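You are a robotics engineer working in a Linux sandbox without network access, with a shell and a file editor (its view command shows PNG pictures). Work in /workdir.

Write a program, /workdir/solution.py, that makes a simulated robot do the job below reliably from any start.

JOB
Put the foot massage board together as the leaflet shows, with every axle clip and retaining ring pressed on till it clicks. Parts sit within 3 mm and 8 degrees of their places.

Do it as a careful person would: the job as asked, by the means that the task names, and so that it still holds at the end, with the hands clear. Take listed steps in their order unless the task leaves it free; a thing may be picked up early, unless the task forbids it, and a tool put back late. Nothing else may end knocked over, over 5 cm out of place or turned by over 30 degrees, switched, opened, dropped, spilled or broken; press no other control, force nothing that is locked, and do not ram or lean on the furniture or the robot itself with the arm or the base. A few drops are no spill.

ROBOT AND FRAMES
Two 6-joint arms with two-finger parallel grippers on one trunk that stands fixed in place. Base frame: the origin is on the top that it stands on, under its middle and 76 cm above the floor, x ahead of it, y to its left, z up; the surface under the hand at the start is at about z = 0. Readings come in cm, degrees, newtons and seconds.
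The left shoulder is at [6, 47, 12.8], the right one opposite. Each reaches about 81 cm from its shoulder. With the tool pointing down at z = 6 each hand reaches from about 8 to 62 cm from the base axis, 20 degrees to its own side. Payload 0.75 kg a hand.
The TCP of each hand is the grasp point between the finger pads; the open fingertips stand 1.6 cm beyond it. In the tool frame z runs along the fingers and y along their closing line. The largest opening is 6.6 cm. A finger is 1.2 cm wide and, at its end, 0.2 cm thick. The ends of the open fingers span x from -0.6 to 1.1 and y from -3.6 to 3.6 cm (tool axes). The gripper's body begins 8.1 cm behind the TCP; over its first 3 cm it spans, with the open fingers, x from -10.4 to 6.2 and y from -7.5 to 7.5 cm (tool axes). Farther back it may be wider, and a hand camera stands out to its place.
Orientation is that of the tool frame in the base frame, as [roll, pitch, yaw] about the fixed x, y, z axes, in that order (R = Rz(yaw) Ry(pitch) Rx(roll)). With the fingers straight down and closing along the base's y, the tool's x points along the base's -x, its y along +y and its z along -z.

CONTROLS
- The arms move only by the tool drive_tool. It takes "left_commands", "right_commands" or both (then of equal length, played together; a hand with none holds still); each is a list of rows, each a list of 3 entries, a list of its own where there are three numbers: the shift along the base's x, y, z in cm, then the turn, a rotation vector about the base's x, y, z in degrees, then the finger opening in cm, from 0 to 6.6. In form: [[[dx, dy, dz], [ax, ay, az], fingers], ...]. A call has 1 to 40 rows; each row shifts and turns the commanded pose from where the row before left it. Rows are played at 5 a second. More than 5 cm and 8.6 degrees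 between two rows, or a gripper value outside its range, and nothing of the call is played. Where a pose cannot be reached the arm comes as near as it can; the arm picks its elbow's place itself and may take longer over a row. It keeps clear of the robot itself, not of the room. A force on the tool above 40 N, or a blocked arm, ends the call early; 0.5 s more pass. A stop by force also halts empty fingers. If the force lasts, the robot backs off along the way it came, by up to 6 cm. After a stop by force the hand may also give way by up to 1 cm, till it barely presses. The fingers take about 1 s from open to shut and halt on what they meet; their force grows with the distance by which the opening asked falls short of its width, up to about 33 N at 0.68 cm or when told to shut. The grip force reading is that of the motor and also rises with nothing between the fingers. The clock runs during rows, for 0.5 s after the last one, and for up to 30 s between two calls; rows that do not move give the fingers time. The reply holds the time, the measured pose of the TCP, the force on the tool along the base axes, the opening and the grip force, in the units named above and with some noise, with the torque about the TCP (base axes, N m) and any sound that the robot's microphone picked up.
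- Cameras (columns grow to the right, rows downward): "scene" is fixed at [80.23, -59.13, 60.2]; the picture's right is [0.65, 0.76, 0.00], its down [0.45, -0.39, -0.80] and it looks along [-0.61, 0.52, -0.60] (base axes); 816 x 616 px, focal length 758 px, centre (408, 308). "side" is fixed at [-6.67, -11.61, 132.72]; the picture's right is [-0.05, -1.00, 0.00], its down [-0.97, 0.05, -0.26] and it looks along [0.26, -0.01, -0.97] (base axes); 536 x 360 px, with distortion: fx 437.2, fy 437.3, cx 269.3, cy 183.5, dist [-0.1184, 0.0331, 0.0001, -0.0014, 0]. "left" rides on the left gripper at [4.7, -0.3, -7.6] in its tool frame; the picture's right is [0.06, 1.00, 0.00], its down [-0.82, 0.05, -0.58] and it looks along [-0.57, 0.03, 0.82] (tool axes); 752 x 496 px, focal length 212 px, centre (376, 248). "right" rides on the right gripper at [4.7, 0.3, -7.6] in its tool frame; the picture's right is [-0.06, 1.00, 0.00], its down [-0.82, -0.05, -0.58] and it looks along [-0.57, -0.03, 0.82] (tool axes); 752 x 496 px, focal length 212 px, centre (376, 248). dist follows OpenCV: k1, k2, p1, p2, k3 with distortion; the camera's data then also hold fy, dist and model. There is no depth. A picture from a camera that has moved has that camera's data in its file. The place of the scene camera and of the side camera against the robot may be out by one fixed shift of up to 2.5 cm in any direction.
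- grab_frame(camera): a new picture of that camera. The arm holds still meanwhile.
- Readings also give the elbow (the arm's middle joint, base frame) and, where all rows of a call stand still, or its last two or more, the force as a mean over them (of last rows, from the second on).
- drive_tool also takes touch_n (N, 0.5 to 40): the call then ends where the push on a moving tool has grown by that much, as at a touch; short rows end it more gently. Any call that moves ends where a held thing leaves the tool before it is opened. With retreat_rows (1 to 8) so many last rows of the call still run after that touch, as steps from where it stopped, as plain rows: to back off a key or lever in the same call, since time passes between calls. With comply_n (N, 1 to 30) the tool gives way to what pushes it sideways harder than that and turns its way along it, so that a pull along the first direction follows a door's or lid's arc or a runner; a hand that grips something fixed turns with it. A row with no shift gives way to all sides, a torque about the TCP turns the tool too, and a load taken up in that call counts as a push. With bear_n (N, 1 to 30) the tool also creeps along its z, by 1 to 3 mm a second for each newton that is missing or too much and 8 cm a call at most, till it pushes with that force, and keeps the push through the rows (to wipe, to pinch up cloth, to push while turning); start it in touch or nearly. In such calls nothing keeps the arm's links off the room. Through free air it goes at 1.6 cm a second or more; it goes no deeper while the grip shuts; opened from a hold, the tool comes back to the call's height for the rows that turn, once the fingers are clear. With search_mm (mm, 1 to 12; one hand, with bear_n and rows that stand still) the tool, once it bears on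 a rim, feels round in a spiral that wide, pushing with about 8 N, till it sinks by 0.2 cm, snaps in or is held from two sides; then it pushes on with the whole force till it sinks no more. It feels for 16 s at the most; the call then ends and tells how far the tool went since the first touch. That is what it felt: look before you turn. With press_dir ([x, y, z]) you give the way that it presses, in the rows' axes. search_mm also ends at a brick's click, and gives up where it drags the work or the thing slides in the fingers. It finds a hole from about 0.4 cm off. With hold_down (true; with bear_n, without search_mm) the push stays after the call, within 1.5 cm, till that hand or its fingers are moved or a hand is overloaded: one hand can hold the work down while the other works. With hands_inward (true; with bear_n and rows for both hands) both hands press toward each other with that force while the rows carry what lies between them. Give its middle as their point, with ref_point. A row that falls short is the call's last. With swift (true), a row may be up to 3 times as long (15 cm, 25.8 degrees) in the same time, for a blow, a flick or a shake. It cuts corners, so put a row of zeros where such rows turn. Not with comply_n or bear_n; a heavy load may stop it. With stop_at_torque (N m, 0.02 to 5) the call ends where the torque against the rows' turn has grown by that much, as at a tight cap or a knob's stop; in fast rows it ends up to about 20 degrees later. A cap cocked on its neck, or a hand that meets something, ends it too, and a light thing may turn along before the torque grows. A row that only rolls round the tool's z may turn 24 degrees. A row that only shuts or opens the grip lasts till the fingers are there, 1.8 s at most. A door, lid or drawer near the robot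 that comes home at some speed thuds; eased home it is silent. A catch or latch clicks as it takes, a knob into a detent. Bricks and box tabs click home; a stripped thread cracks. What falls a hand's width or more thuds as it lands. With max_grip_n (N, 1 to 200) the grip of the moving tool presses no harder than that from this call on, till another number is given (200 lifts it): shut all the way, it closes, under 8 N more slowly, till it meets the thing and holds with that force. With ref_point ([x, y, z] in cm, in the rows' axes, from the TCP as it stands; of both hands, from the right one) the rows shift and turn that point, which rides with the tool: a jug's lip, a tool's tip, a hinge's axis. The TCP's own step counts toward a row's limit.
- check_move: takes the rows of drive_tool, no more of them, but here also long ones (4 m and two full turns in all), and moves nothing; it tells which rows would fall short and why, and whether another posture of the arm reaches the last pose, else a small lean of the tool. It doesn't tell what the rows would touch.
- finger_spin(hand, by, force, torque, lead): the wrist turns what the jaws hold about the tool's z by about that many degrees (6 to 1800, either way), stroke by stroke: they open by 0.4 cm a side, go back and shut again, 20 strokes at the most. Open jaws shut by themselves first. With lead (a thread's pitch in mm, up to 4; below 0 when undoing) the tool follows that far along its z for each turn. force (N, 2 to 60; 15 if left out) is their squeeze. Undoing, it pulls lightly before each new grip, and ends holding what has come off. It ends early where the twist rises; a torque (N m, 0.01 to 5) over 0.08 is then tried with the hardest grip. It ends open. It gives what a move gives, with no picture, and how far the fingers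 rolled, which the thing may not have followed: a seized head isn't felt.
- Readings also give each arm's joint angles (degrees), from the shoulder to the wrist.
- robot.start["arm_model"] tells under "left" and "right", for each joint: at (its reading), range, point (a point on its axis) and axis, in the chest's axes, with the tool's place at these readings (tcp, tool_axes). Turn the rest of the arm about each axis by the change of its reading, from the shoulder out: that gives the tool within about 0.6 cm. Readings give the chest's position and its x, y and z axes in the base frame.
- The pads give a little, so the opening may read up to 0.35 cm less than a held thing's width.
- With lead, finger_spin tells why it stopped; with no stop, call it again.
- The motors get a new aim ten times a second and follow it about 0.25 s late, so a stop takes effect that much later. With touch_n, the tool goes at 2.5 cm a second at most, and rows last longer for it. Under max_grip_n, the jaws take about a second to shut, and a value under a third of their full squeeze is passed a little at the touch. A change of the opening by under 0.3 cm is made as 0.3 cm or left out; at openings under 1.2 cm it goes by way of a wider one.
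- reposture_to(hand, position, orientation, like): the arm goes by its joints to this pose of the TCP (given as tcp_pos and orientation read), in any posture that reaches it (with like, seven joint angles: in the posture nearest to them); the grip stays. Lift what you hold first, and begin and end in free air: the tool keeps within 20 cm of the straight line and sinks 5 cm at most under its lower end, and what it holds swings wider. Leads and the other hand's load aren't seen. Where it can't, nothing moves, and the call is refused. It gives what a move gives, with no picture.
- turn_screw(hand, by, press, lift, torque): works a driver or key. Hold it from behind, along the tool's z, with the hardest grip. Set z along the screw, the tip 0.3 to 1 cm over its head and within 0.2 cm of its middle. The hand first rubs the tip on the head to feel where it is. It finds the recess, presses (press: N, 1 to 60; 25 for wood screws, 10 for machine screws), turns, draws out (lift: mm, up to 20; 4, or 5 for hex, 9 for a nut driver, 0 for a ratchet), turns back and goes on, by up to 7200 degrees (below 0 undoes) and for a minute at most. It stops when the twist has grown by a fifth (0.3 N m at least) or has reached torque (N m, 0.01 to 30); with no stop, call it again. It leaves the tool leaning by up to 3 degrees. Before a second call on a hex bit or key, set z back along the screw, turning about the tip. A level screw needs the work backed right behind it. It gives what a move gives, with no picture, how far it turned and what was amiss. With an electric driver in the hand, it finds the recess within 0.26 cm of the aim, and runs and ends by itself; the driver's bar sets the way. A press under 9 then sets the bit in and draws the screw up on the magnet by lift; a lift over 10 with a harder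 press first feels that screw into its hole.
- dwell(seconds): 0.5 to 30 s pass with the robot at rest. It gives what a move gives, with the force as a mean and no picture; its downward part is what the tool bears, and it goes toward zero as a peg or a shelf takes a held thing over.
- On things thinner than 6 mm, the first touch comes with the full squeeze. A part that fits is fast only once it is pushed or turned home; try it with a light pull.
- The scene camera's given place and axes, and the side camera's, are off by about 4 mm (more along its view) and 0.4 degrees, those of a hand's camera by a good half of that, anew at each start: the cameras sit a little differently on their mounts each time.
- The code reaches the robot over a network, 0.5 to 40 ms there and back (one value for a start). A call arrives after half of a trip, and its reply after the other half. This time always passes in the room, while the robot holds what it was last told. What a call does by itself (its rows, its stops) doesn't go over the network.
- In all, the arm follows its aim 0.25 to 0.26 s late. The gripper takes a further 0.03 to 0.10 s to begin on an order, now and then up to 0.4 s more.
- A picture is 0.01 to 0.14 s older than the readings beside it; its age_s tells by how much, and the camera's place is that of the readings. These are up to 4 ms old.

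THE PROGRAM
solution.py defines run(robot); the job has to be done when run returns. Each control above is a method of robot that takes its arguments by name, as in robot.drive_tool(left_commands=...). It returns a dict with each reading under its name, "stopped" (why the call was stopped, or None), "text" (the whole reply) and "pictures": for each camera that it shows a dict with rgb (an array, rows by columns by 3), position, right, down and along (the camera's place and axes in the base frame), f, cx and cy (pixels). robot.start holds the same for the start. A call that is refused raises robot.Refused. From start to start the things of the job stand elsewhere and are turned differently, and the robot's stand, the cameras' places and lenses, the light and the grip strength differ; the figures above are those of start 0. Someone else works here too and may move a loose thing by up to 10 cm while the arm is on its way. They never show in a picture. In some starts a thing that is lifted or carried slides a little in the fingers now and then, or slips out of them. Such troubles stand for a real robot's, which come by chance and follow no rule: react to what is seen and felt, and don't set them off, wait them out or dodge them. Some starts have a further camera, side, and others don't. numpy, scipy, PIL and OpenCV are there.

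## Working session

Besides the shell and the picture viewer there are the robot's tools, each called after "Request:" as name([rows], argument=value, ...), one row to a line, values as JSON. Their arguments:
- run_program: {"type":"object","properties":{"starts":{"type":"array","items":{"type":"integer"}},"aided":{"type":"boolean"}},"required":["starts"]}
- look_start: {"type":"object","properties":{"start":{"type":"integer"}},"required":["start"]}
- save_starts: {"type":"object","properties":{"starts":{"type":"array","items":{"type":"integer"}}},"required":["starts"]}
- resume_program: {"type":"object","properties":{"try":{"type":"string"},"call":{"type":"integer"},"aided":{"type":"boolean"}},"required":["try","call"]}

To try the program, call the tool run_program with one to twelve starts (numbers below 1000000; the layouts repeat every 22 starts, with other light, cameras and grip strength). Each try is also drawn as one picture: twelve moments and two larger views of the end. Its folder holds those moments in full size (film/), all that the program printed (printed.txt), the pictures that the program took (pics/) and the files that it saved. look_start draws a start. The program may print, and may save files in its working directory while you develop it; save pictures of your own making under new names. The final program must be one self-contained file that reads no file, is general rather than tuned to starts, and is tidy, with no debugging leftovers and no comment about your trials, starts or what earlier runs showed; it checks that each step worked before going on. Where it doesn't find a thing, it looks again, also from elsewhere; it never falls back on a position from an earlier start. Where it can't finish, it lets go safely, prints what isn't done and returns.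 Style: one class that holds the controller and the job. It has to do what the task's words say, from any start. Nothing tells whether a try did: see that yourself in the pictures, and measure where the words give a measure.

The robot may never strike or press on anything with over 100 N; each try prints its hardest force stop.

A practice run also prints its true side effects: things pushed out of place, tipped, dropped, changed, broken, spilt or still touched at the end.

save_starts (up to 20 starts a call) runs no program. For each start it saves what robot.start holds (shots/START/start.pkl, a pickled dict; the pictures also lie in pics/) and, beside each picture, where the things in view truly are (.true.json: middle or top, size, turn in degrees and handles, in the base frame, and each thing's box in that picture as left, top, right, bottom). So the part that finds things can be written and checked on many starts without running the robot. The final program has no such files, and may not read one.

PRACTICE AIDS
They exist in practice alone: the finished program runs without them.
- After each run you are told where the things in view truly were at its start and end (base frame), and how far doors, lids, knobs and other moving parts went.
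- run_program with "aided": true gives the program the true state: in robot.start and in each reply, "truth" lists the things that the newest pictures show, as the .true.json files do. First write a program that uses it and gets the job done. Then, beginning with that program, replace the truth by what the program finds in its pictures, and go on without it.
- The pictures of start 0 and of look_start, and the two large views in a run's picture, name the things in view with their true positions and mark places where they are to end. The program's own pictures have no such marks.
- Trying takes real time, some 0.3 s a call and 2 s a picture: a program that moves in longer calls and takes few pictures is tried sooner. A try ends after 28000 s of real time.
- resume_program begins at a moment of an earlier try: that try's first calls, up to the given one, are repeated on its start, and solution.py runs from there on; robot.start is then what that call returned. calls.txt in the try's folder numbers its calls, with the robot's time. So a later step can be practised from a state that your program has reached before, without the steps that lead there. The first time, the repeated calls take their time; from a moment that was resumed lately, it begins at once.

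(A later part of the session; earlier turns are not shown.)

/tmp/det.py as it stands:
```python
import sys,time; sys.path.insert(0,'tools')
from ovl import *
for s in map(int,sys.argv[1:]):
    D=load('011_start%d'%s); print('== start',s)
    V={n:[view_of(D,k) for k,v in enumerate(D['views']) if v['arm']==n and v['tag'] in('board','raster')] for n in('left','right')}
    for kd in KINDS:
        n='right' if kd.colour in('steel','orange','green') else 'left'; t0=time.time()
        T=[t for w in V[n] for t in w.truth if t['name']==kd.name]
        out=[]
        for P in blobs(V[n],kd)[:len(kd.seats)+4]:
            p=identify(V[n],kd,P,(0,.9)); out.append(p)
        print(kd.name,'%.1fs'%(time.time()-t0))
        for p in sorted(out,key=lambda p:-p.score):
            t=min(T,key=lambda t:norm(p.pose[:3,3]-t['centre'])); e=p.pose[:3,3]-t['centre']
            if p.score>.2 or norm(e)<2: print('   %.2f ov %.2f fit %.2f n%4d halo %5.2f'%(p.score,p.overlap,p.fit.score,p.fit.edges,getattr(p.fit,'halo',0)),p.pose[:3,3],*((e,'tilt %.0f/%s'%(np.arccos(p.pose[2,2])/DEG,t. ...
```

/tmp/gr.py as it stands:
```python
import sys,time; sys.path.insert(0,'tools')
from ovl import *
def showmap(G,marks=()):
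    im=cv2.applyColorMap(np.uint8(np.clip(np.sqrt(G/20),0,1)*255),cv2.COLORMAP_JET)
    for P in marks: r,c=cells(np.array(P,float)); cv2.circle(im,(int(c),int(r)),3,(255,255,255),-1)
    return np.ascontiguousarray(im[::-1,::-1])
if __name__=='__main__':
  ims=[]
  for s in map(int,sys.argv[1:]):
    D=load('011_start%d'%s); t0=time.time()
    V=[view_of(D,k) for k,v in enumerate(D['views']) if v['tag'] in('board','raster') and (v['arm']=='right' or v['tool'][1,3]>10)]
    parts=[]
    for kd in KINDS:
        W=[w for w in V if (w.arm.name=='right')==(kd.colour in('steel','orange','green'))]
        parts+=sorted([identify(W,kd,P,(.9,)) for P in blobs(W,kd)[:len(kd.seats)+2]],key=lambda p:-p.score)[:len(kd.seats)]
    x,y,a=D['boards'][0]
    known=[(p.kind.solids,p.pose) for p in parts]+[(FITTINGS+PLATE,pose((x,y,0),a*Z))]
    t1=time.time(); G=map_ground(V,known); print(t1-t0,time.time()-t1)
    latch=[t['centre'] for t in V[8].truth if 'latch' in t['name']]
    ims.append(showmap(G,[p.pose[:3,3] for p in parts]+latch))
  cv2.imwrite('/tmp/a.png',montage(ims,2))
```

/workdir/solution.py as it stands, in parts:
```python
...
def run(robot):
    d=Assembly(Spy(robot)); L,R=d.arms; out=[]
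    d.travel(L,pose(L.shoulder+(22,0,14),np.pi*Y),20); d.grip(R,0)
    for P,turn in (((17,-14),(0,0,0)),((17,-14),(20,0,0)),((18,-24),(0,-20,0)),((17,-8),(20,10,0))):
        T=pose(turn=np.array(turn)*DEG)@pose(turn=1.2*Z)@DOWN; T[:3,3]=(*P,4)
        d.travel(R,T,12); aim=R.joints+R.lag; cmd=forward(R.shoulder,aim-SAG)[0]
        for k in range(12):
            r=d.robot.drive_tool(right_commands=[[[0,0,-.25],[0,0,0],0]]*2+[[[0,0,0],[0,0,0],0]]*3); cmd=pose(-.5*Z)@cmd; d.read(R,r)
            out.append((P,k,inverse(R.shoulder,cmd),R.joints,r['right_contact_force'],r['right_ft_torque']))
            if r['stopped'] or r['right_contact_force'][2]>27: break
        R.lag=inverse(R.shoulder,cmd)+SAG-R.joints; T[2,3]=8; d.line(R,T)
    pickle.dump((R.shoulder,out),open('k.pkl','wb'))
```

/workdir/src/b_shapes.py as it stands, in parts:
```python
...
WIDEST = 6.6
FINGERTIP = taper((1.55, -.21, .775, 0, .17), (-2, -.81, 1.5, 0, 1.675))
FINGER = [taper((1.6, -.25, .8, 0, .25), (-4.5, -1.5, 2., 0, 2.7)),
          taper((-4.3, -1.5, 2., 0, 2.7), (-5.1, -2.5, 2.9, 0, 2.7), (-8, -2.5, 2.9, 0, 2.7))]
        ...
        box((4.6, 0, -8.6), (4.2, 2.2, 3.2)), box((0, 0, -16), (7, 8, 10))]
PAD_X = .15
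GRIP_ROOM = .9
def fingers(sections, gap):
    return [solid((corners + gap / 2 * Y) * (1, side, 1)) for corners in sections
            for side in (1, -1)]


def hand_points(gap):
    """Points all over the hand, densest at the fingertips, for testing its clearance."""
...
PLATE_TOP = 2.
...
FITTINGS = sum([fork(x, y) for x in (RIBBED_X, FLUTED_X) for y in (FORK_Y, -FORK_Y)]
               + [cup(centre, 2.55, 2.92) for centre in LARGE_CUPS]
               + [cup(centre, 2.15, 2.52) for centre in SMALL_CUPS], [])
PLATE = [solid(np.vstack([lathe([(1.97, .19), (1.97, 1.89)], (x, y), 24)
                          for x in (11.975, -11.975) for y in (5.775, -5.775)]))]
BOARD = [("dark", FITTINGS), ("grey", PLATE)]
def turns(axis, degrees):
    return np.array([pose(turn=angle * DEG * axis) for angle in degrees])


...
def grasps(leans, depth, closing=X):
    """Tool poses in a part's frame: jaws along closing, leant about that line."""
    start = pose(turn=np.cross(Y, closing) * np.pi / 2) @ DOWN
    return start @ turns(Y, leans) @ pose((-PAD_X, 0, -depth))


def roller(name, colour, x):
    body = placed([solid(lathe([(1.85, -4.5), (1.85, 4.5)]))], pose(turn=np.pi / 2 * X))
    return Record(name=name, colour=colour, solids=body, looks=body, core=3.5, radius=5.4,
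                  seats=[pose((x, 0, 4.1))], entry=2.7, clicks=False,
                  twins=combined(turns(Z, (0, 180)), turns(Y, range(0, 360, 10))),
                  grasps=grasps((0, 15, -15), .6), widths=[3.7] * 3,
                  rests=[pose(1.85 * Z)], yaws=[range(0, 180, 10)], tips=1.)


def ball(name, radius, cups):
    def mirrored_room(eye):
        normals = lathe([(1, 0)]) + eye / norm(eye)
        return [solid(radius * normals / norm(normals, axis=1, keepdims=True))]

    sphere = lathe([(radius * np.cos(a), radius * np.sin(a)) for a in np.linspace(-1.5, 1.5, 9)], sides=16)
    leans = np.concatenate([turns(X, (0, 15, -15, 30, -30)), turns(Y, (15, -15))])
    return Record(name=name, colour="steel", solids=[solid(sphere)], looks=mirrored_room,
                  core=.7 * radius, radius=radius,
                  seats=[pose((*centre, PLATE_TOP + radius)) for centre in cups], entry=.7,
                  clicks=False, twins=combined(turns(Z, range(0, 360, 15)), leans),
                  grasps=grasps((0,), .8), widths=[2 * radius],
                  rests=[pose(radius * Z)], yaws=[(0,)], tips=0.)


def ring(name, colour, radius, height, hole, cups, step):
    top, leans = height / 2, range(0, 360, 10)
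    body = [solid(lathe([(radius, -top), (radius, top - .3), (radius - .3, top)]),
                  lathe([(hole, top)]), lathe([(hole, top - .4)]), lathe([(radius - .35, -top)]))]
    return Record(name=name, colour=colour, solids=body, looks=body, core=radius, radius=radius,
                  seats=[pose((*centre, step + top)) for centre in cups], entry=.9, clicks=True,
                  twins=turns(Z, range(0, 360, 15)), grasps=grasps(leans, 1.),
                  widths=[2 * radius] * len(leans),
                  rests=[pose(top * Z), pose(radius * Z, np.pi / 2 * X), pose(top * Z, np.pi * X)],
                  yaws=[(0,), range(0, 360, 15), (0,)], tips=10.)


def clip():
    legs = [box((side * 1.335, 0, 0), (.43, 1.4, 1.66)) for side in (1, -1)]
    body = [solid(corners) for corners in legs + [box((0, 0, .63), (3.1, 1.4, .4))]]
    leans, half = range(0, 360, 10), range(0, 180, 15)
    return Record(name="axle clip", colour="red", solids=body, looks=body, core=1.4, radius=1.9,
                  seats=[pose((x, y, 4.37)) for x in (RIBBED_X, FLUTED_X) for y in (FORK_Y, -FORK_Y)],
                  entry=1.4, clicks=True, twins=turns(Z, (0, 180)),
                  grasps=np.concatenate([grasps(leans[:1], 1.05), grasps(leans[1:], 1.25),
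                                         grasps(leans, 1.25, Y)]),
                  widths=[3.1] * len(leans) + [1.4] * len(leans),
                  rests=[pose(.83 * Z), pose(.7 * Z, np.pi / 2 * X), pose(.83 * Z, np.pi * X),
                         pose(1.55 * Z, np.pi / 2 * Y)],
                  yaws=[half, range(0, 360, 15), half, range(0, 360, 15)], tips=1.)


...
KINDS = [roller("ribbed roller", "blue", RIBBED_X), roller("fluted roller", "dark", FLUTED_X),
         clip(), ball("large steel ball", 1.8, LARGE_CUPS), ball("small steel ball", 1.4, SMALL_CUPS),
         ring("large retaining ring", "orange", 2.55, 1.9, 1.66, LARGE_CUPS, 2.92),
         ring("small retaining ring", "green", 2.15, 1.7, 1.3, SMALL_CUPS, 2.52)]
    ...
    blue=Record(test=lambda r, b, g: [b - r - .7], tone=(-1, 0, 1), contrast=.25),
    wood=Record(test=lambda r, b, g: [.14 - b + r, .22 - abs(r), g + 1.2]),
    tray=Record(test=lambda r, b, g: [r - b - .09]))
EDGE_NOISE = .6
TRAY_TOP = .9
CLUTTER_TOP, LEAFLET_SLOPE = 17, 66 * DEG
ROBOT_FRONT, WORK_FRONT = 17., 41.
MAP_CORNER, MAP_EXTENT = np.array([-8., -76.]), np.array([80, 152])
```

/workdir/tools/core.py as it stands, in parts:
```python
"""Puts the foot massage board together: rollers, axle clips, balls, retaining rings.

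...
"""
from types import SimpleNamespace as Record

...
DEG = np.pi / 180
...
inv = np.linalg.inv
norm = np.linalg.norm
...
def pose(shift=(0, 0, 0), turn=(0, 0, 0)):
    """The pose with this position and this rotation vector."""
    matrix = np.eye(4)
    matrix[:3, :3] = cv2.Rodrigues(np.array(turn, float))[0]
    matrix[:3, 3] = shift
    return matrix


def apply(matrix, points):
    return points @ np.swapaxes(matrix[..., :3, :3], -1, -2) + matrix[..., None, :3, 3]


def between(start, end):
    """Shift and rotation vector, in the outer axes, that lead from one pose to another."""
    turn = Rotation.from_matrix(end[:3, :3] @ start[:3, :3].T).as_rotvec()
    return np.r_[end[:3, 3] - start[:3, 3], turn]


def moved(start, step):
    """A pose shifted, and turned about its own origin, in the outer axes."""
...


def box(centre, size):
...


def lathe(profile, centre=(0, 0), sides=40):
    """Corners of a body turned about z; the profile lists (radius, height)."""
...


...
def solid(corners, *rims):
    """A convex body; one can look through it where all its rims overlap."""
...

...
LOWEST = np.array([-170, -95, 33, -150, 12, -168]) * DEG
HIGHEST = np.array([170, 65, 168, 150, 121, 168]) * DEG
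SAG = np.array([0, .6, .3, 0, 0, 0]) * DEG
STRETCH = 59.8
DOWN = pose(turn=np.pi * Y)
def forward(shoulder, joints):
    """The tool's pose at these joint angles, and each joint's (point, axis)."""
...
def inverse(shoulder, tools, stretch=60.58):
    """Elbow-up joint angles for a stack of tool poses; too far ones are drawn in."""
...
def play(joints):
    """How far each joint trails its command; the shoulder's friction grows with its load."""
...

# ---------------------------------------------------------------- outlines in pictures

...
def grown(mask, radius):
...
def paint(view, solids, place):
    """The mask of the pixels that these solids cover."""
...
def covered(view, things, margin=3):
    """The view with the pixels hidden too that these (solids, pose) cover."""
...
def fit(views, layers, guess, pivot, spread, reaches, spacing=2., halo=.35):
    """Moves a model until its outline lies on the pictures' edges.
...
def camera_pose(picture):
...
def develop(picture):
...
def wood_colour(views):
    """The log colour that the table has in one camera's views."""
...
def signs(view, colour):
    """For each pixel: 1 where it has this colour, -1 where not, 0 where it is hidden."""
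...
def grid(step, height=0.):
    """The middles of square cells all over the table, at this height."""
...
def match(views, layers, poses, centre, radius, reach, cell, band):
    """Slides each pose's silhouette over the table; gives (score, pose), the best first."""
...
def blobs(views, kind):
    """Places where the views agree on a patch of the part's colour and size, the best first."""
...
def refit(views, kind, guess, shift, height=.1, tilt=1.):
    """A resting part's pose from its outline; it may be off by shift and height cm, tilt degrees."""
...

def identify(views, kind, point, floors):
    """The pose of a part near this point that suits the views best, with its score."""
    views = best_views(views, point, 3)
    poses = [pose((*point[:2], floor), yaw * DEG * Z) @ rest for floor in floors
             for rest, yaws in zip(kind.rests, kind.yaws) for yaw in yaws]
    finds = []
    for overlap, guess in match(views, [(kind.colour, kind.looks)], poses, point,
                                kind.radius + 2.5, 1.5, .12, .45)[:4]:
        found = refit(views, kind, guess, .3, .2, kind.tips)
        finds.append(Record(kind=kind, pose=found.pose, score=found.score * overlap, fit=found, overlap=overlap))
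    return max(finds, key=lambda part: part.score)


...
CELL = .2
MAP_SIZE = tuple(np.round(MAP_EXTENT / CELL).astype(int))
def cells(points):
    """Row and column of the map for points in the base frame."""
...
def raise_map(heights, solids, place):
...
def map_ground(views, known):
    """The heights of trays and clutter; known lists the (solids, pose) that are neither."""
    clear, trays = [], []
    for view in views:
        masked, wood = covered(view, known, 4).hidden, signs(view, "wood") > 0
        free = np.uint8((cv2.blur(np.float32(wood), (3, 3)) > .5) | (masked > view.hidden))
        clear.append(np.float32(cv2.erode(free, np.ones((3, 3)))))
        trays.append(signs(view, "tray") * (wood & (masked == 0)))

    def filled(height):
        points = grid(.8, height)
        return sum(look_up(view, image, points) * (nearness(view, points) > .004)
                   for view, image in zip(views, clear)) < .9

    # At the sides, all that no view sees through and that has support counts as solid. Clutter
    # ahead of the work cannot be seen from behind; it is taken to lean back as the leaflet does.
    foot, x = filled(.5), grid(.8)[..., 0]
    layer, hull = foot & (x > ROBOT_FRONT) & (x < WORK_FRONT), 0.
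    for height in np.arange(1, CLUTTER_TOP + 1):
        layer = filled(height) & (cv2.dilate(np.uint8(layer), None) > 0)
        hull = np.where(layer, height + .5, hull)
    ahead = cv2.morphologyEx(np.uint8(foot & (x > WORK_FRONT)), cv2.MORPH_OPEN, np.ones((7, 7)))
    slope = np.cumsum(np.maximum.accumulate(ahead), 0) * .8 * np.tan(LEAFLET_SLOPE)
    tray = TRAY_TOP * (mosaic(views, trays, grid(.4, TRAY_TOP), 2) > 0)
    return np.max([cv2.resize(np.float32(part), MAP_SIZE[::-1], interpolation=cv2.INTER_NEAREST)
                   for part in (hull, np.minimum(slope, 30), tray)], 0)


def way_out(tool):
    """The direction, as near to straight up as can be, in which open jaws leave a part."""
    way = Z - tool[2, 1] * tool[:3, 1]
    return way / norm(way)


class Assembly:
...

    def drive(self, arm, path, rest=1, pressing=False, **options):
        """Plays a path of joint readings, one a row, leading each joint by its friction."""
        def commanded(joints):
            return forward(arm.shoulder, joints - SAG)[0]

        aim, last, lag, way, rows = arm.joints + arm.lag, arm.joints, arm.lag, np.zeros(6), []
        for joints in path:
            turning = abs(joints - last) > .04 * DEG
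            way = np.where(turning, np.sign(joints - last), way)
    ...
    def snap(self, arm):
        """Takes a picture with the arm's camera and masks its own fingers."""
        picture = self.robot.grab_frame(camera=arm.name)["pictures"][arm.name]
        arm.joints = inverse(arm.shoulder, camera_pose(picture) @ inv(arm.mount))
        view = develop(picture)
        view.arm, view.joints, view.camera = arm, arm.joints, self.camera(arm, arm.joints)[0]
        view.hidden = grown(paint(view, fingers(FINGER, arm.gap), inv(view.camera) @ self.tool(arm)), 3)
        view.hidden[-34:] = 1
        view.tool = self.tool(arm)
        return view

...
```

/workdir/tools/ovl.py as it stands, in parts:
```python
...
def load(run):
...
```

View /tmp/a.png

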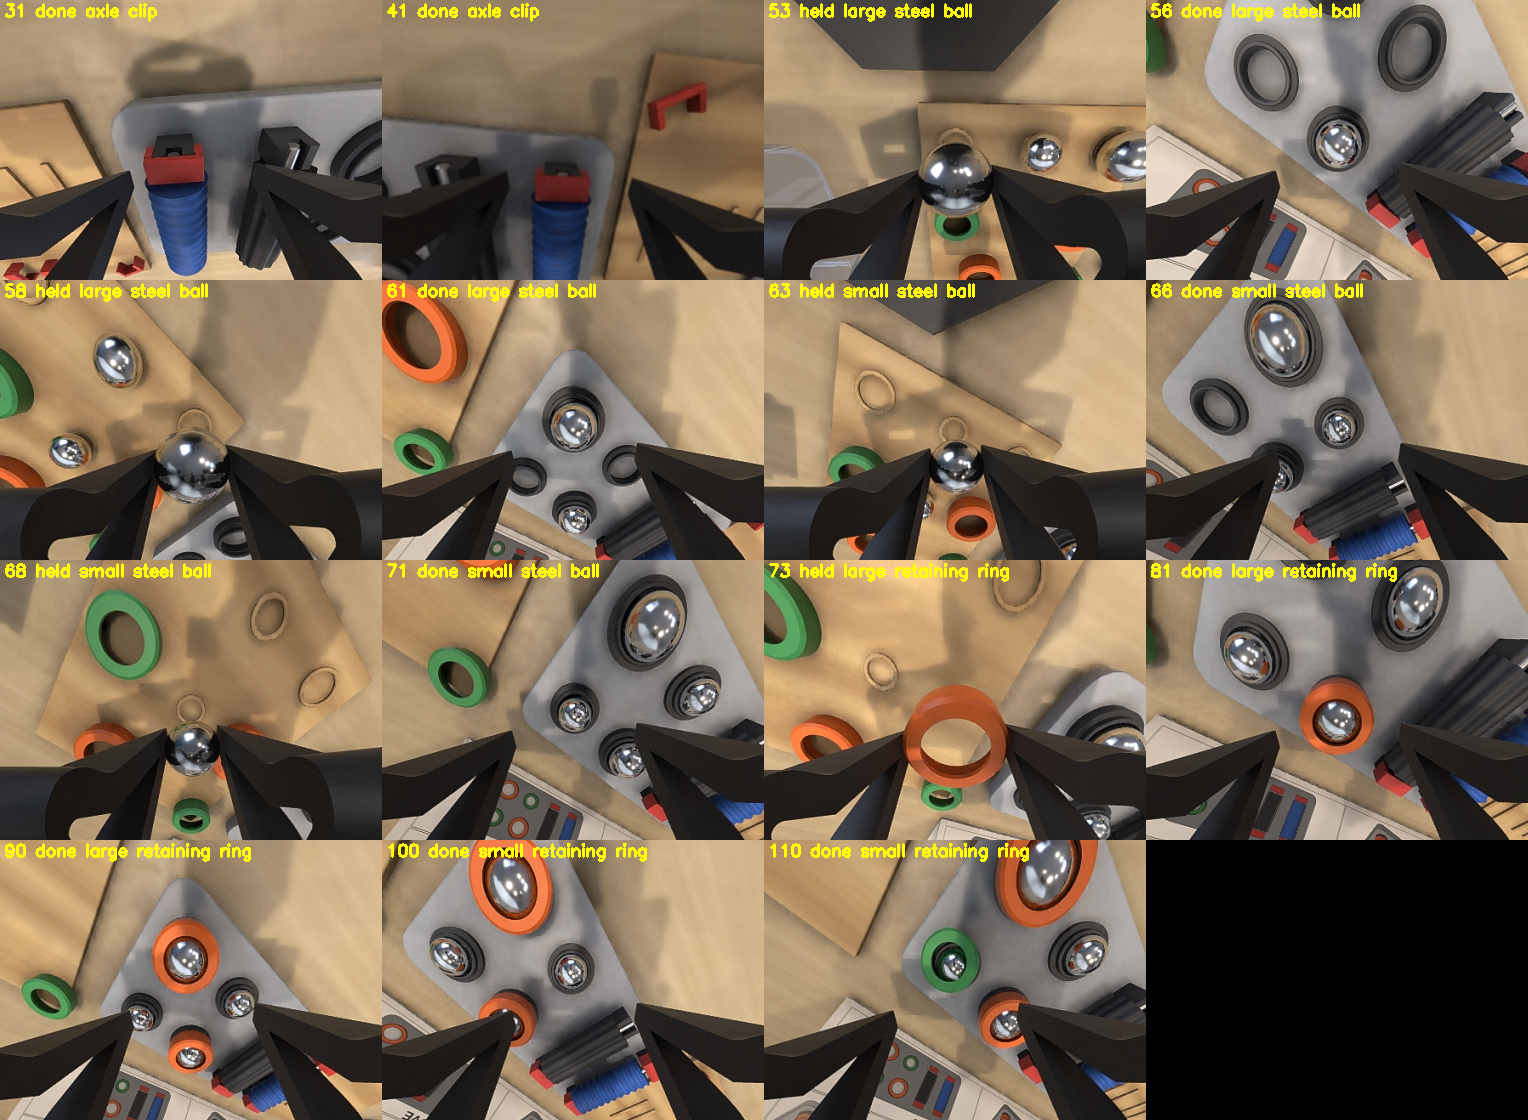

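```bash
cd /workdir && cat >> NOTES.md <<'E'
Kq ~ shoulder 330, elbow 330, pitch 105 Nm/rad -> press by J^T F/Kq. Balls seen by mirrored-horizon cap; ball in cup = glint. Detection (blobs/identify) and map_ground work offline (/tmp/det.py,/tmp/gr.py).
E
python - <<'E'
b=open('src/b_shapes.py').read()
b=b.replace('''    return Record(name=name, colour=colour, solids=body, looks=body, core=3.5, radius=5.4,
                  seats=[pose((x, 0, 4.1))], entry=2.7, clicks=False,''','''    axle = [solid(box((0, 0, 0), (.7, 12, .7)))]
    return Record(name=name, colour=colour, solids=body + axle, looks=body, core=3.5, radius=5.4,
                  seats=[pose((x, 0, 4.1))], entry=2.7, drop=0., clicks=False,''')
b=b.replace("entry=.7,\n                  clicks=False,","entry=1.2,\n                  drop=.6, clicks=False,")
b=b.replace("entry=.9, clicks=True,","entry=.9, drop=0.,\n                  clicks=True, press_gap=2 * hole + .3, top=top,")
b=b.replace("entry=1.4, clicks=True,","entry=1.4, drop=0., clicks=True, press_gap=0., top=.83,")
b=b.replace("[.14 - b + r,","[.11 - b + r,")
b=b.replace("    wood=Record(","    glint=Record(test=lambda r, b, g: [g - .3, b - r - .14]),\n    wood=Record(")
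b=b.replace("ROBOT_FRONT, WORK_FRONT = 17., 41.","ROBOT_FRONT, WORK_FRONT = 18., 41.")
b=b.replace("PAD_X = .15","""POLE = [solid(lathe([(radius, top)])) for radius, top in ((5.7, 5), (4.4, 11), (3.2, 30))]
PEDESTAL = [solid(lathe([(radius, top)])) for radius, top in ((9.8, 2), (7, 18))]
PAD_X, FINGER_END = .15, 1.55""")
b=b.replace("EDGE_NOISE = .6","EDGE_NOISE = .6\nREGRASP = 2.5\nATTEMPTS = 10\nHARDEST_PUSH = 34")
open('src/b_shapes.py','w').write(b)
a=open('src/a_geometry.py').read()
a=a.replace("STRETCH = 59.8","STIFFNESS = np.array([200, 330, 330, 60, 105, 30]) * 100\nSTRETCH = 59.8")
open('src/a_geometry.py','w').write(a)
d=open('src/e_terrain.py').read()
d=d.replace("(cv2.dilate(np.uint8(layer), None) > 0)","(cv2.dilate(np.uint8(layer), None, iterations=2) > 0)")
d=d.replace('''def way_out(tool):
    """The direction, as near to straight up as can be, in which open jaws leave a part."""
    way = Z - tool[2, 1] * tool[:3, 1]
    return way / norm(way)
''','''def headroom(points, heights):
    """How far the lowest of each set of points is above the map."""
    return (points[..., 2] - heights[cells(points)]).min(-1)


def way_out(tool):
    """The direction, as near to straight up as can be, in which open jaws leave a part."""
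    way = Z - tool[2, 1] * tool[:3, 1]
    return way / norm(way)


def corners_of(kind):
    return np.vstack([body[0] for body in kind.solids])
''')
open('src/e_terrain.py','w').write(d)
d=open('src/d_search.py').read()
d=d.replace('''def identify(views, kind, point, floors):''','''def identify(views, kind, point, floors, tilt):''').replace("refit(views, kind, guess, .3, .2, kind.tips)","refit(views, kind, guess, .3, .2, tilt)").replace(", fit=found, overlap=overlap))",", tilt=tilt))")
open('src/d_search.py','w').write(d)
E
cat > src/f_class.py <<'E'
class Assembly:
    """The controller and the job."""

    def __init__(self, robot):
        self.robot = robot
        self.arms = [self.new_arm(name) for name in ("left", "right")]
        self.boards, self.sightings, self.misfit = [], [], 0.
        self.loose, self.mounted = [], []
        self.ground = np.full(MAP_SIZE, CLUTTER_TOP, np.float32)
        self.doubtful, self.setbacks, self.clicks = False, 0, 0
        self.random = np.random.default_rng(0)

    def new_arm(self, name):
        start = self.robot.start
        shoulder = np.add(start["chest position"], start["arm_model"][name]["point"][1])
        arm = Record(name=name, shoulder=shoulder, side=np.sign(shoulder[1]), lag=np.zeros(6),
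                     opening=WIDEST, held=None, parked=False, wood=None,
                     errors=np.zeros(12), usual=np.zeros(12),
                     doubt=np.r_[1.5 * DEG, [3 * DEG] * 5, .15, .15, .3, [.25 * DEG] * 3])
        self.read(arm, start)
        arm.mount = inv(self.tool(arm)) @ camera_pose(start["pictures"][name])
        return arm

    # ------------------------------------------------------------ moving

    @staticmethod
    def read(arm, reply):
        turn = Rotation.from_euler("xyz", reply[arm.name + "_orientation"], degrees=True)
        arm.joints = inverse(arm.shoulder, pose(reply[arm.name + "_tcp_pos"], turn.as_rotvec()))
        arm.gap, arm.push = reply[arm.name + "_finger_gap"], reply[arm.name + "_contact_force"][2]

    def listen(self, reply):
        self.clicks += "snap" in reply["text"] or "click" in reply["text"]
        return reply

    @staticmethod
    def tool(arm):
        """Where the tool truly is."""
        return forward(arm.shoulder, arm.joints + arm.errors[:6])[0]

    @staticmethod
    def levers(arm):
        """How far the tool moves, along x, y and z, for a turn of each joint."""
        tool, hinges = forward(arm.shoulder, arm.joints + arm.errors[:6])
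        return np.cross(hinges[:, 1], tool[:3, 3] - hinges[:, 0]).T

    @staticmethod
    def solve(arm, tools):
        """The joint readings at which the tool truly has these poses, or comes nearest."""
        joints = inverse(arm.shoulder, tools, STRETCH) - arm.errors[:6]
        return np.clip(joints, LOWEST - 3 * DEG, HIGHEST + DEG)

    @staticmethod
    def reaches(arm, tools):
        joints = inverse(arm.shoulder, tools) - arm.errors[:6]
        return ((joints > LOWEST) & (joints < HIGHEST)).all(-1)

    def command(self, arm, aims, rest):
        """Plays rows through these commanded joint angles; raises InterruptedError at a stop."""
        aim, rows = arm.joints + arm.lag, []
        for stop in aims:
            step = between(*(forward(arm.shoulder, joints - SAG)[0] for joints in (aim, stop)))
            pieces = int(max(norm(step[:3]) / 4.8, norm(step[3:]) / (8.4 * DEG))) + 1
            step, aim = step / pieces, stop
            rows += [[step[:3].tolist(), (step[3:] / DEG).tolist(), arm.opening]] * pieces
        rows += [[[0, 0, 0], [0, 0, 0], arm.opening]] * rest
        for first in range(0, len(rows), 40):
            reply = self.robot.drive_tool(**{arm.name + "_commands": rows[first:first + 40]})
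            self.read(arm, self.listen(reply))
            if reply["stopped"]:
                arm.lag = np.zeros(6)
                raise InterruptedError(reply["stopped"])
        arm.lag = aim - arm.joints

    def drive(self, arm, path, rest=1):
        """Follows a path of joint readings, one a row, leading each joint by its friction."""
        before, last, lag, way, aims = arm.joints, arm.joints, arm.lag, np.zeros(6), []
        for joints in path:
            turning = abs(joints - last) > .04 * DEG
            way = np.where(turning, np.sign(joints - last), way)
            lag = np.where(turning, way * play(joints), lag)
            if not aims and abs(lag - arm.lag).max() > DEG:
                aims.append(last + lag)
            aims.append(joints + lag)
            last = joints
        self.command(arm, aims, rest)
        followed, limit = (abs(arm.joints - before) > .3 * DEG) & (way != 0), play(arm.joints)
        arm.lag = np.where(followed, way * limit, np.clip(arm.lag, -limit, limit))

    def line(self, arm, goal):
        """Moves the tool straight to a pose, by about a centimetre a row."""
        start = self.tool(arm)
        step = between(start, goal)
        count = int(max(norm(step[:3]), norm(step[3:]) * 20)) + 1
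        tools = np.array([moved(start, step * share) for share in np.arange(1, count + 1) / count])
        self.drive(arm, self.solve(arm, tools))

    def nudge(self, arm, goal, onward=(0, 0, 0)):
        """One short step: the big joints make up what is missing to the goal, and all go onward."""
        levers = self.levers(arm)[:, :3]
        miss = goal[:3, 3] - self.tool(arm)[:3, 3]
        step = np.linalg.solve(levers.T @ levers + np.eye(3), levers.T @ miss)
        here, there = self.solve(arm, np.array([goal, moved(goal, onward)]))
        self.drive(arm, [arm.joints + np.r_[step, 0, 0, 0] + there - here])

    def settle(self, arm, goal, within):
        """Corrects the tool's pose until it is within that many cm of the goal."""
        for _ in range(10):
            miss = between(self.tool(arm), goal)
            if norm(miss[3:]) > 1.2 * DEG or norm(miss[:3]) > .6:
                self.line(arm, goal)
            elif norm(miss[:3] * (1, 1, .4)) > within:
                self.nudge(arm, goal)
            else:
                break

    def lower(self, arm, goal, way=Z):
        """Comes down to a pose against this direction in short steps, until there or in touch.

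        Gives the distance that is left.
        """
        left, stalls = (self.tool(arm) - goal)[:3, 3] @ way, 0
        while left > .08 and stalls < 2:
            before, step = left, min(left, .4)
            self.nudge(arm, moved(goal, left * way), -step * way)
            left = (self.tool(arm) - goal)[:3, 3] @ way
            stalls = stalls + 1 if before - left < .3 * step else 0
            if arm.push > 14:
                break
        return left

    def press(self, arm):
        """Pushes straight down, harder step by step, until a click; then eases off."""
        clicks, start = self.clicks, self.tool(arm)[2, 3]
        for _ in range(16):
            if self.clicks > clicks or arm.push > HARDEST_PUSH or start - self.tool(arm)[2, 3] > 1.5:
                break
            self.command(arm, [arm.joints + arm.lag - 3.5 * self.levers(arm)[2] / STIFFNESS], 1)
        self.command(arm, [arm.joints], 1)

    def grip(self, arm, opening):
        """Opens or shuts the fingers and waits for them."""
        rest = 3 + int(abs(arm.gap - opening) * .8)
        arm.opening = float(np.clip(opening, 0, WIDEST))
        self.command(arm, [], rest)

    def back_out(self, arm, distance=5.):
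        tool = self.tool(arm)
        self.line(arm, moved(tool, way_out(tool) * distance))

    def outer_points(self, arm):
        """Points on the hand and on what it holds, in the tool's frame."""
        held = [apply(arm.held.grip, corners_of(arm.held.kind))] if arm.held else []
        return np.vstack([hand_points(arm.gap), hand_points(arm.opening if not held else arm.gap), *held])

    def swing(self, arm, goal):
        """Moves the tool up, across and down to a pose, as low as is safe."""
        def tools_at(path):
            return np.array([forward(arm.shoulder, joints + arm.errors[:6])[0] for joints in path])

        ends, points, heights = np.array([self.tool(arm), goal]), self.outer_points(arm), self.terrain().wide
        for height in range(6, 30, 2):
            raised = ends.copy()
            raised[:, 2, 3] = np.maximum(ends[:, 2, 3], height)
            across = tools_at(np.linspace(*self.solve(arm, raised), 40))
            across[:, 2, 3] = np.maximum(across[:, 2, 3], height)
            if headroom(apply(tools_at(self.solve(arm, across)), points), heights).min() > 1.5:
                break
        tools = np.concatenate([np.linspace(ends[0], raised[0], 5), across, np.linspace(raised[1], ends[1], 5)])
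        steps = np.array([between(a, b) for a, b in zip(tools, tools[1:])])
        length = np.r_[0, np.cumsum(np.maximum(norm(steps[:, :3], axis=1), norm(steps[:, 3:], axis=1) * 28))]
        count = int(length[-1] / 2.5) + 3
        speed = np.minimum(np.minimum(np.arange(count), np.arange(count)[::-1]) + 1, 3)
        stops = length[-1] * np.cumsum(speed) / speed.sum()
        path = [np.interp(stops, length, column) for column in self.solve(arm, tools).T]
        self.drive(arm, np.transpose(path), rest=2)

    def park(self, arm):
        if not arm.parked:
            self.swing(arm, pose(arm.shoulder + (22, 0, 14)) @ DOWN)
            arm.parked = True

    def travel(self, arm, goal):
        """Moves the tool to a pose, with the other arm out of the way."""
        self.park(self.arms[arm is self.arms[0]])
        arm.parked = False
        self.swing(arm, goal)

    # ------------------------------------------------------------ seeing the board

    @staticmethod
    def camera(arm, joints):
        tool, hinges = forward(arm.shoulder, joints + arm.errors[:6])
        return tool @ arm.mount @ pose(arm.errors[6:9], arm.errors[9:]), hinges

    def photograph(self, arm):
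        """Takes a picture with the arm's camera and masks its own fingers."""
        picture = self.listen(self.robot.grab_frame(camera=arm.name))["pictures"][arm.name]
        arm.joints = inverse(arm.shoulder, camera_pose(picture) @ inv(arm.mount))
        view = develop(picture)
        view.arm, view.joints, view.gap = arm, arm.joints, arm.gap
        self.update(view)
        return view

    def update(self, view):
        """Places a view by the arm's latest calibration."""
        view.camera = self.camera(view.arm, view.joints)[0]
        view.tool = forward(view.arm.shoulder, view.joints + view.arm.errors[:6])[0]
        view.hidden = grown(paint(view, fingers(FINGER, view.gap), view.tool), 3)
        view.hidden[-34:] = 1

    def viewpoint(self, arm, target, distance, turn=0., lean=0.):
        """A safe tool pose in reach whose camera looks at the target from about that far."""
        out, points, heights = target - arm.shoulder, self.outer_points(arm), self.terrain().wide
        for distance in distance + np.arange(0, 15, 3):
            for tilt in np.arange(lean, 70 * DEG, 5 * DEG):
                tool = (pose(turn=np.arctan2(out[1], out[0]) * Z) @ pose(turn=(np.pi - tilt) * Y)
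                        @ pose(turn=turn * Z))
                tool[:3, 3] = target - tool[:3, :3] @ (arm.mount[:3, 3] + distance * (Z - .14 * X))
                if self.reaches(arm, tool) and headroom(apply(tool, points), heights) > 3:
                    return tool
        return None

    def look(self, arm, *aim):
        """A view of a target, in a list that is empty if there is no safe place for it."""
        tool = self.viewpoint(arm, *aim)
        if tool is None:
            return []
        self.travel(arm, tool)
        return [self.photograph(arm)]

    def find_mount(self, arm, views):
        """Measures from the open fingertips' outline how the camera sits on the hand."""
        camera = inv(views[0].tool) @ views[0].camera
        views = [Record(**{**vars(view), "camera": camera}) for view in views]
        for view in views:
            view.hidden = 1 - paint(view, fingers([box((0, .5, .6), (3, 3, 3))], view.gap), np.eye(4))
        gap = np.mean([view.gap for view in views])
        found = fit(views, [("dark", fingers([FINGERTIP], gap))], np.eye(4), camera,
                    (.3, .3, .4, 1e-3, 1e-3, 1e-3), (12, 8, 5, 3, 2), halo=.03)
        if found.score > .5:
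            arm.usual[6:9] = arm.errors[6:9] = arm.errors[6:9] - found.change[:3]
            arm.doubt[6:9] = (.03, .03, .05)

    @property
    def board(self):
        x, y, yaw = self.boards[-1]
        return pose((x, y, 0), yaw * Z)

    def on_board(self):
        return [(kind.solids, self.board @ kind.seats[number]) for kind, number in self.mounted]

    def calibrate(self, sightings, boards):
        """The arms' errors and board places that explain these sightings best, and the misfit."""
        arms = [Record(**vars(arm)) for arm in self.arms]
        state = np.r_[arms[0].errors, arms[1].errors, np.ravel(boards)]
        usual = np.r_[arms[0].usual, arms[1].usual, np.ravel(boards)]
        prior = np.r_[arms[0].doubt, arms[1].doubt, np.full(state.size - 24, 100.)] ** -2
        for _ in range(6):
            arms[0].errors, arms[1].errors = state[:12], state[12:24]
            normal, pull = np.diag(prior), prior * (usual - state)
            misfit = (prior * (usual - state) ** 2).sum()
            for seen in sightings:
                camera, hinges = self.camera(arms[seen.arm], seen.joints)
                own, place = 12 * seen.arm, 24 + 3 * seen.board
                x, y, yaw = state[place:place + 3]
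                miss = between(np.eye(4), seen.matrix @ inv(pose((x, y, 0), yaw * Z)) @ camera)
                points, axes = np.vstack([hinges[:, 0], (x, y, 0)]), np.vstack([hinges[:, 1], Z])
                twists = np.hstack([np.cross(axes, camera[:3, 3] - points) @ camera[:3, :3],
                                    axes @ camera[:3, :3]]).T
                slope = np.zeros((6, state.size))
                slope[:, own:own + 12] = np.hstack([twists[:, :6], np.eye(6)])
                slope[:3, place:place + 2], slope[:, place + 2] = -camera[:2, :3].T, -twists[:, 6]
                square = miss @ seen.weight @ miss
                weighted = slope.T @ seen.weight / np.sqrt(1 + square / 20)
                normal, pull = normal + weighted @ slope, pull - weighted @ miss
                misfit += 40 * (np.sqrt(1 + square / 20) - 1)
            step = np.linalg.solve(normal, pull)
            state = state + step
            if step @ pull < .3:
                break
        return state, misfit

    def learn(self, view, found):
        """Adds a sighting of the board, which may have been moved; false if it cannot be right."""
        wobble = np.diag(np.r_[[.06] * 3, [.12 * DEG] * 3] ** 2)
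        weight = inv(inv(found.information + 1e-3 * np.eye(6)) + wobble)
        place = (*found.pose[:2, 3], np.arctan2(found.pose[1, 0], found.pose[0, 0]))
        matrix = inv(view.camera) @ found.pose
        for boards in ([self.boards] if self.boards else []) + [self.boards + [place]]:
            seen = Record(arm=int(view.arm is self.arms[1]), joints=view.joints, matrix=matrix,
                          weight=weight, board=len(boards) - 1)
            state, misfit = self.calibrate(self.sightings + [seen], boards)
            if misfit - self.misfit < 35:
                self.arms[0].errors, self.arms[1].errors = state[:12], state[12:24]
                self.boards, self.misfit = list(state[24:].reshape(-1, 3)), misfit
                self.sightings.append(seen)
                self.update(view)
                view.board = view.camera @ matrix
                return True
        return False

    def see_board(self, view, search=False):
        """Finds the board where it is expected or, with search, anywhere in the picture."""
        def found_at(seen, guess, shift, reaches, least):
            found = fit([seen], BOARD, guess, seen.camera, [shift] * 3 + [2 * shift * DEG] * 3, reaches, 3.)
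            return found.score > .62 and found.edges > least and self.learn(view, found)

        self.update(view)
        held, far = view.arm.held, (16, 12, 8, 5, 3, 2, 2)
        bare = covered(view, [(held.kind.solids, view.tool @ held.grip)] if held else [])
        if self.boards:
            seen = covered(bare, self.on_board())
            if found_at(seen, self.board, .3, (6, 4, 2, 2), 60) or found_at(seen, self.board, 1., far, 120):
                return True
        if not search:
            return False
        ahead = view.camera[:3, 3] + view.camera[:3, :3] @ (0, -.3, 1) * (view.camera[2, 3] - PLATE_TOP)
        poses = [pose((*ahead[:2], 0), yaw * Z) for yaw in np.arange(0, 360, 10) * DEG]
        for _, guess in match([bare], BOARD, poses, np.r_[ahead[:2], PLATE_TOP], 18, 30, .4, 1.2)[:4]:
            parts = [(kind.solids, guess @ kind.seats[number]) for kind, number in self.mounted]
            if found_at(covered(bare, parts), guess, 3., far, 120):
                return True
        return False

    def study_board(self, arm):
        """Views of the board from several sides, which calibrate the arm."""
        views = []
        for along, distance, turn, lean in ((0, 30, 0, 0), (0, 24, 70, 0), (0, 22, -70, 0),
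                                            (0, 20, 0, 25), (6, 18, 0, 0), (-6, 18, 0, 0)):
            target = apply(self.board, np.array([along, 0, PLATE_TOP]))[0]
            for view in self.look(arm, target, distance, turn * DEG, lean * DEG):
                self.see_board(view, search=True)
                views.append(view)
        return views

    # ------------------------------------------------------------ seeing the table

    def sweep(self, arm, x):
        """Views from above along a line over the arm's side of the table, the innermost first."""
        views = []
        for y in arm.side * np.arange(51, -4, -9):
            out = np.array([x, y]) - arm.shoulder[:2]
            turn = np.arctan2(out[1], out[0]) + arm.side * np.pi / 2
            views += self.look(arm, np.array([x, y, PLATE_TOP]), 30, turn)
        return views[::-1]

    def overview(self, x):
        """Sweeps with both arms and finds the board in the views."""
        views = []
        for arm in self.arms:
            own, seen = self.sweep(arm, x), False
            if arm.wood is None:
                arm.wood = wood_colour(own)
                self.find_mount(arm, own)
            for number, view in enumerate(own):
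                seen |= self.see_board(view, search=not seen and number < 4)
            views += own
        return views

    def map_table(self, views):
        for view in views:
            self.update(view)
        things = [(part.kind.solids, part.pose) for part in self.loose]
        self.ground = map_ground(views, things + self.on_board() + [(FITTINGS + PLATE, self.board)])
        raise_map(self.ground, POLE, np.eye(4))
        for arm in self.arms:
            raise_map(self.ground, PEDESTAL, pose(arm.shoulder * (1, 1, 0)))

    def missing(self, kind):
        """How many parts of a kind are neither mounted, held nor known to lie somewhere."""
        known = ([own for own, _ in self.mounted] + [part.kind for part in self.loose]
                 + [arm.held.kind for arm in self.arms if arm.held])
        return len(kind.seats) - sum(own is kind for own in known)

    def take_stock(self, views):
        """Finds the loose parts in these views and maps all else as obstacles."""
        for view in views:
            self.update(view)
        masked = [covered(view, self.on_board() + [(FITTINGS, self.board)], 1) for view in views]
        self.loose, finds = [], []
        for kind in filter(self.missing, KINDS):
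            for point in blobs(masked, kind)[:self.missing(kind) + 5]:
                on_board = (abs(apply(inv(self.board), point)[0, :2]) < (14, 8)).all()
                lie = ((2, 3, 4), 12.) if on_board else ((0, TRAY_TOP), kind.tips)
                finds.append(identify(masked, kind, point, *lie))
        for part in sorted(finds, key=lambda part: -part.score):
            if part.score > .25 and self.missing(part.kind) and all(
                    norm(part.pose[:3, 3] - other.pose[:3, 3]) > 1.5 for other in self.loose):
                self.loose.append(part)
        self.map_table(views)

    def survey(self):
        """Calibrates both arms on a board that stays put meanwhile, and takes stock."""
        for x in (31, 27, 35, 31):
            self.boards, self.sightings, self.misfit = [], [], 0.
            views = self.overview(x)
            if self.boards:
                self.map_table(views)
                views += self.study_board(self.arms[0]) + self.study_board(self.arms[1])
                self.take_stock(views)
                if len(self.boards) == 1:
                    break
        return bool(self.boards)

    def look_again(self):
        """Takes stock anew, from more places as long as parts are missing."""
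        views = []
        for x in (31, 22, 39):
            views += self.overview(x)
            self.take_stock(views)
            if not any(map(self.missing, KINDS)):
                break
        self.doubtful = False

    def see_held(self, view):
        """Measures how the part sits in the fingers, which let it slide and turn between them."""
        held = view.arm.held
        if held.kind.colour != "steel":
            place = view.tool @ held.grip
            pivot = moved(view.tool, place[:3, 3] - view.tool[:3, 3])
            found = fit([view], [(held.kind.colour, held.kind.looks)], place, pivot,
                        (.3, .05, .2, 2 * DEG, 8 * DEG, 2 * DEG), (10, 7, 4, 3, 2, 2))
            if found.score > .45:
                held.grip = inv(view.tool) @ found.pose

    def see_seated(self, view, kind, seat):
        """Whether the view shows a part of this kind sitting in this seat."""
        place = (view.board if self.see_board(view) else self.board) @ seat
        if kind.colour == "steel":
            return (signs(view, "glint")[paint(view, kind.looks, place) > 0] > 0).sum() >= 3
        found = refit([view], kind, place, .2, .3, 5.)
        return (found.score > .4 and norm(found.change[:2]) < .35 and found.change[2] < .6
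                and norm(found.change[3:]) < 9 * DEG)

E
cat > src/g_plan.py <<'E'
    # ------------------------------------------------------------ planning

    def terrain(self, without=None):
        """The heights of everything, widened by a tight, a roomy and a wide margin."""
        heights = self.ground.copy()
        things = [(part.kind.solids, part.pose) for part in self.loose if part is not without]
        if self.boards:
            things += self.on_board() + [(FITTINGS + PLATE, self.board)]
        for solids, place in things:
            raise_map(heights, solids, place)
        return Record(tight=grown(heights, .2 / CELL), roomy=grown(heights, .6 / CELL),
                      wide=grown(heights, 1.4 / CELL))

    def rate(self, arm, tools, width, terrain):
        """What each tool pose costs with jaws opened for this width; infinite if it cannot be."""
        costs = np.full(tools.shape[:-2], np.inf)
        usable = tools[..., 2, 2] < -np.cos(62 * DEG)
        for lift in (0, 4):
            usable[usable] = self.reaches(arm, pose(lift * Z) @ tools[usable])
        tools = tools[usable]
        points = apply(tools, hand_points(width + GRIP_ROOM))
        joints = self.solve(arm, tools) / DEG
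        cost = ((np.arccos(np.clip(-tools[:, 2, 2], -1, 1)) / (25 * DEG)) ** 2
                + 2. * (headroom(points, terrain.roomy) < .1)
                + .4 * (joints[:, 5] / 120) ** 4 + (40 / joints[:, 2]) ** 4
                + self.random.uniform(0, .7 * self.setbacks, len(tools)))
        costs[usable] = np.where(headroom(points, terrain.tight) > .1, cost, np.inf)
        return costs

    def options(self, kind, place, terrain):
        """The cost and tool pose of each grasp on a part at this place, by arm and grasp."""
        tools = place @ kind.twins @ kind.grasps[:, None]
        costs = np.empty((2, *tools.shape[:2]))
        for number, arm in enumerate(self.arms):
            for width in set(kind.widths):
                same = np.equal(kind.widths, width)
                costs[number, same] = self.rate(arm, tools[same], width, terrain)
        return costs.min(2), tools[np.arange(len(tools)), costs.argmin(2)]

    def free_places(self, kind, terrain):
        """Poses in which a part can be laid on the bare table, at spots handy for both arms."""
        room = cv2.distanceTransform(np.uint8(terrain.tight < .05), cv2.DIST_L2, 5) * CELL
        points = grid(2.).reshape(-1, 3)
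        points = points[(abs(points[:, :2] - (28, 0)) < (18, 45)).all(1) & (room[cells(points)] > 3.5)]
        tools = np.tile(turns(Z, range(0, 360, 45)) @ DOWN, (len(points), 1, 1, 1))
        tools[..., :3, 3] = points[:, None] + 2 * Z
        costs = sum(np.minimum(self.rate(arm, tools, 3., terrain), 4).mean(1) for arm in self.arms)
        costs, places = costs - .3 * np.minimum(room[cells(points)], 7), []
        for _ in range(min(4, len(points))):
            spot = points[costs.argmin()]
            costs[norm(points - spot, axis=1) < 7] += 9
            places += [pose(spot, yaw * DEG * Z) @ rest
                       for rest, yaws in zip(kind.rests, kind.yaws) for yaw in yaws]
        return [place for place in places
                if terrain.roomy[cells(apply(place, corners_of(kind)))].max() < .05]

    def prospects(self, kind, seat, terrain, detour):
        """Places to put a part, the seat first, and what it costs to mount it from each;
        also that cost for a part in hand, by arm and grasp. A detour lets it be gripped anew."""
        places = [pose(kind.drop * Z) @ self.board @ seat]
        places += self.free_places(kind, terrain) if detour else []
        costs = np.array([self.options(kind, place, terrain)[0] for place in places])
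        values = np.r_[0, np.full(len(places) - 1, np.inf)]
        for _ in range(4):
            onward = (costs + values[:, None, None]).min(0)
            values[1:] = REGRASP + (costs[1:] + onward).min((1, 2))
        return Record(places=np.array(places), values=values, onward=onward)

    def plan_pick(self, kind, seat):
        """The part, arm and grasp with which this seat is filled best, or None."""
        best = Record(cost=np.inf)
        for detour in (False, True):
            for part in [part for part in self.loose if part.kind is kind]:
                terrain = self.terrain(part)
                costs, tools = self.options(kind, part.pose, terrain)
                if costs.min() + detour * REGRASP < best.cost:
                    costs = costs + self.prospects(kind, seat, terrain, detour).onward
                    number, grasp = np.unravel_index(costs.argmin(), costs.shape)
                    if costs.min() < best.cost:
                        best = Record(cost=costs.min(), part=part, arm=self.arms[number],
                                      tool=tools[number, grasp], width=kind.widths[grasp])
        return best if np.isfinite(best.cost) else None

    def plan_put(self, arm, seat, aside):
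        """Where the held part goes next: its pose, and whether that is the seat; or None."""
        held, terrain, best = arm.held, self.terrain(), Record(cost=np.inf)
        for detour in (False, True):
            if best.cost > REGRASP:
                outlook = self.prospects(held.kind, seat, terrain, detour)
                places = outlook.places[:, None] @ held.kind.twins
                costs = self.rate(arm, places @ inv(held.grip), held.width, terrain)
                costs += np.minimum(outlook.values, 50)[:, None]
                costs[0] += np.inf if aside else 0
                number, twin = np.unravel_index(costs.argmin(), costs.shape)
                best = Record(cost=costs.min(), place=places[number, twin], seated=number == 0,
                              twin=held.kind.twins[twin])
        return best if np.isfinite(best.cost) else None

E
cat > src/h_job.py <<'E'
    # ------------------------------------------------------------ handling the parts

    def check_grip(self, arm):
        """Raises InterruptedError, with the hand empty and open, unless it still holds its part."""
        if not -.55 < arm.gap - arm.held.width < .3:
            name, arm.held, self.doubtful = arm.held.kind.name, None, True
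            self.grip(arm, arm.gap + GRIP_ROOM)
            raise InterruptedError(f"the {name} is not in the fingers")

    def pick(self, plan):
        """Takes a loose part after a close look at it."""
        arm, part, kind = plan.arm, plan.part, plan.part.kind
        grip = inv(plan.tool) @ part.pose
        self.grip(arm, WIDEST)
        self.travel(arm, moved(plan.tool, way_out(plan.tool) * 5))
        view = self.photograph(arm)
        self.see_board(view)
        found = refit([view], kind, part.pose, .6, .1, part.tilt)
        if found.score < .4 or norm(found.change[:3]) > 1.3:
            raise InterruptedError(f"the {kind.name} is not where it was")
        part.pose = found.pose
        tool = part.pose @ inv(grip)
        arm.opening = min(WIDEST, plan.width + GRIP_ROOM)
        self.settle(arm, moved(tool, way_out(tool) * 2.4), .12)
        if self.lower(arm, tool, way_out(tool)) > .35:
            raise InterruptedError(f"the fingers did not get down round the {kind.name}")
        self.settle(arm, tool, .12)
        grip = inv(self.tool(arm)) @ part.pose
        grip[1, 3] = 0
        self.grip(arm, 0)
        self.loose = [other for other in self.loose if other is not part]
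        arm.held = Record(kind=kind, grip=grip, width=plan.width, tries=0)
        self.check_grip(arm)
        self.back_out(arm)
        self.check_grip(arm)
        self.see_held(self.photograph(arm))

    def let_go(self, arm):
        """Opens the fingers and takes them up and away."""
        self.grip(arm, arm.gap + GRIP_ROOM)
        arm.held = None
        self.back_out(arm)
        self.grip(arm, WIDEST)

    def lay_down(self, arm, place):
        """Sets the held part down on the table."""
        held = arm.held
        self.travel(arm, pose(3.5 * Z) @ place @ inv(held.grip))
        self.check_grip(arm)
        self.see_held(self.photograph(arm))
        tool = place @ inv(held.grip)
        self.settle(arm, pose(1.2 * Z) @ tool, .15)
        if self.lower(arm, pose(-.15 * Z) @ tool) > .8:
            raise InterruptedError(f"the {held.kind.name} did not get down to the table")
        lying = moved(place, (self.tool(arm) @ held.grip - place)[:3, 3] * (1, 1, 0))
        self.loose.append(Record(kind=held.kind, pose=lying, tilt=held.kind.tips))
        self.let_go(arm)

    def insert(self, arm, seat):
        """Lines the held part up over its seat, lowers it, presses it home and lets it go."""
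        held, kind = arm.held, arm.held.kind
        held.tries += 1
        tool = self.board @ seat @ inv(held.grip)
        self.travel(arm, pose((kind.entry + 2.4) * Z) @ tool)
        for lift, within in ((kind.entry + .5, .15), (kind.entry, .06)):
            self.check_grip(arm)
            view = self.photograph(arm)
            if not self.see_board(view):
                self.find_board(arm)
                raise InterruptedError("the board is not where it was")
            self.see_held(view)
            before, tool = tool, view.board @ seat @ inv(held.grip)
            if norm((tool - before)[:3, 3]) > 1.5:
                raise InterruptedError(f"the {kind.name} is not over its seat")
            self.settle(arm, pose(lift * Z) @ tool, within)
        if self.lower(arm, pose(kind.drop * Z) @ tool) > .8:
            raise InterruptedError(f"the {kind.name} did not go down into its seat")
        if kind.clicks:
            self.press(arm)
        self.let_go(arm)

    def find_board(self, arm):
        """Looks for the board from above, round where it was."""
        middle = self.board[:3, 3] + PLATE_TOP * Z
        return any(self.see_board(view, search=True) for shift in (0 * X, 8 * Y, -8 * Y, -8 * X, 8 * X)
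                   for view in self.look(arm, middle + shift, 28))

    def over_seat(self, kind, seat):
        """The best arm and tool pose for fingertips that rest on a seated part."""
        place, terrain = self.board @ seat, self.terrain()
        tips = grasps((0, 10, -10, 20, -20, 30, -30), FINGER_END) if kind.clicks else kind.grasps
        tools = (place @ pose(kind.top * Z) @ kind.twins @ tips[:, None]).reshape(-1, 4, 4)
        costs = np.array([self.rate(arm, pose(.3 * Z) @ tools, kind.press_gap, terrain) for arm in self.arms])
        number, best = np.unravel_index(costs.argmin(), costs.shape)
        if np.isinf(costs.min()):
            raise InterruptedError(f"the {kind.name} is out of reach")
        return self.arms[number], tools[best]

    def press_home(self, kind, seat):
        """Presses with the fingertips on a part that sits loosely on its seat."""
        arm, tool = self.over_seat(kind, seat)
        from_board = inv(self.board) @ tool
        self.travel(arm, pose(4 * Z) @ tool)
        view = self.photograph(arm)
        if not self.see_board(view):
            raise InterruptedError("the board is not where it was")
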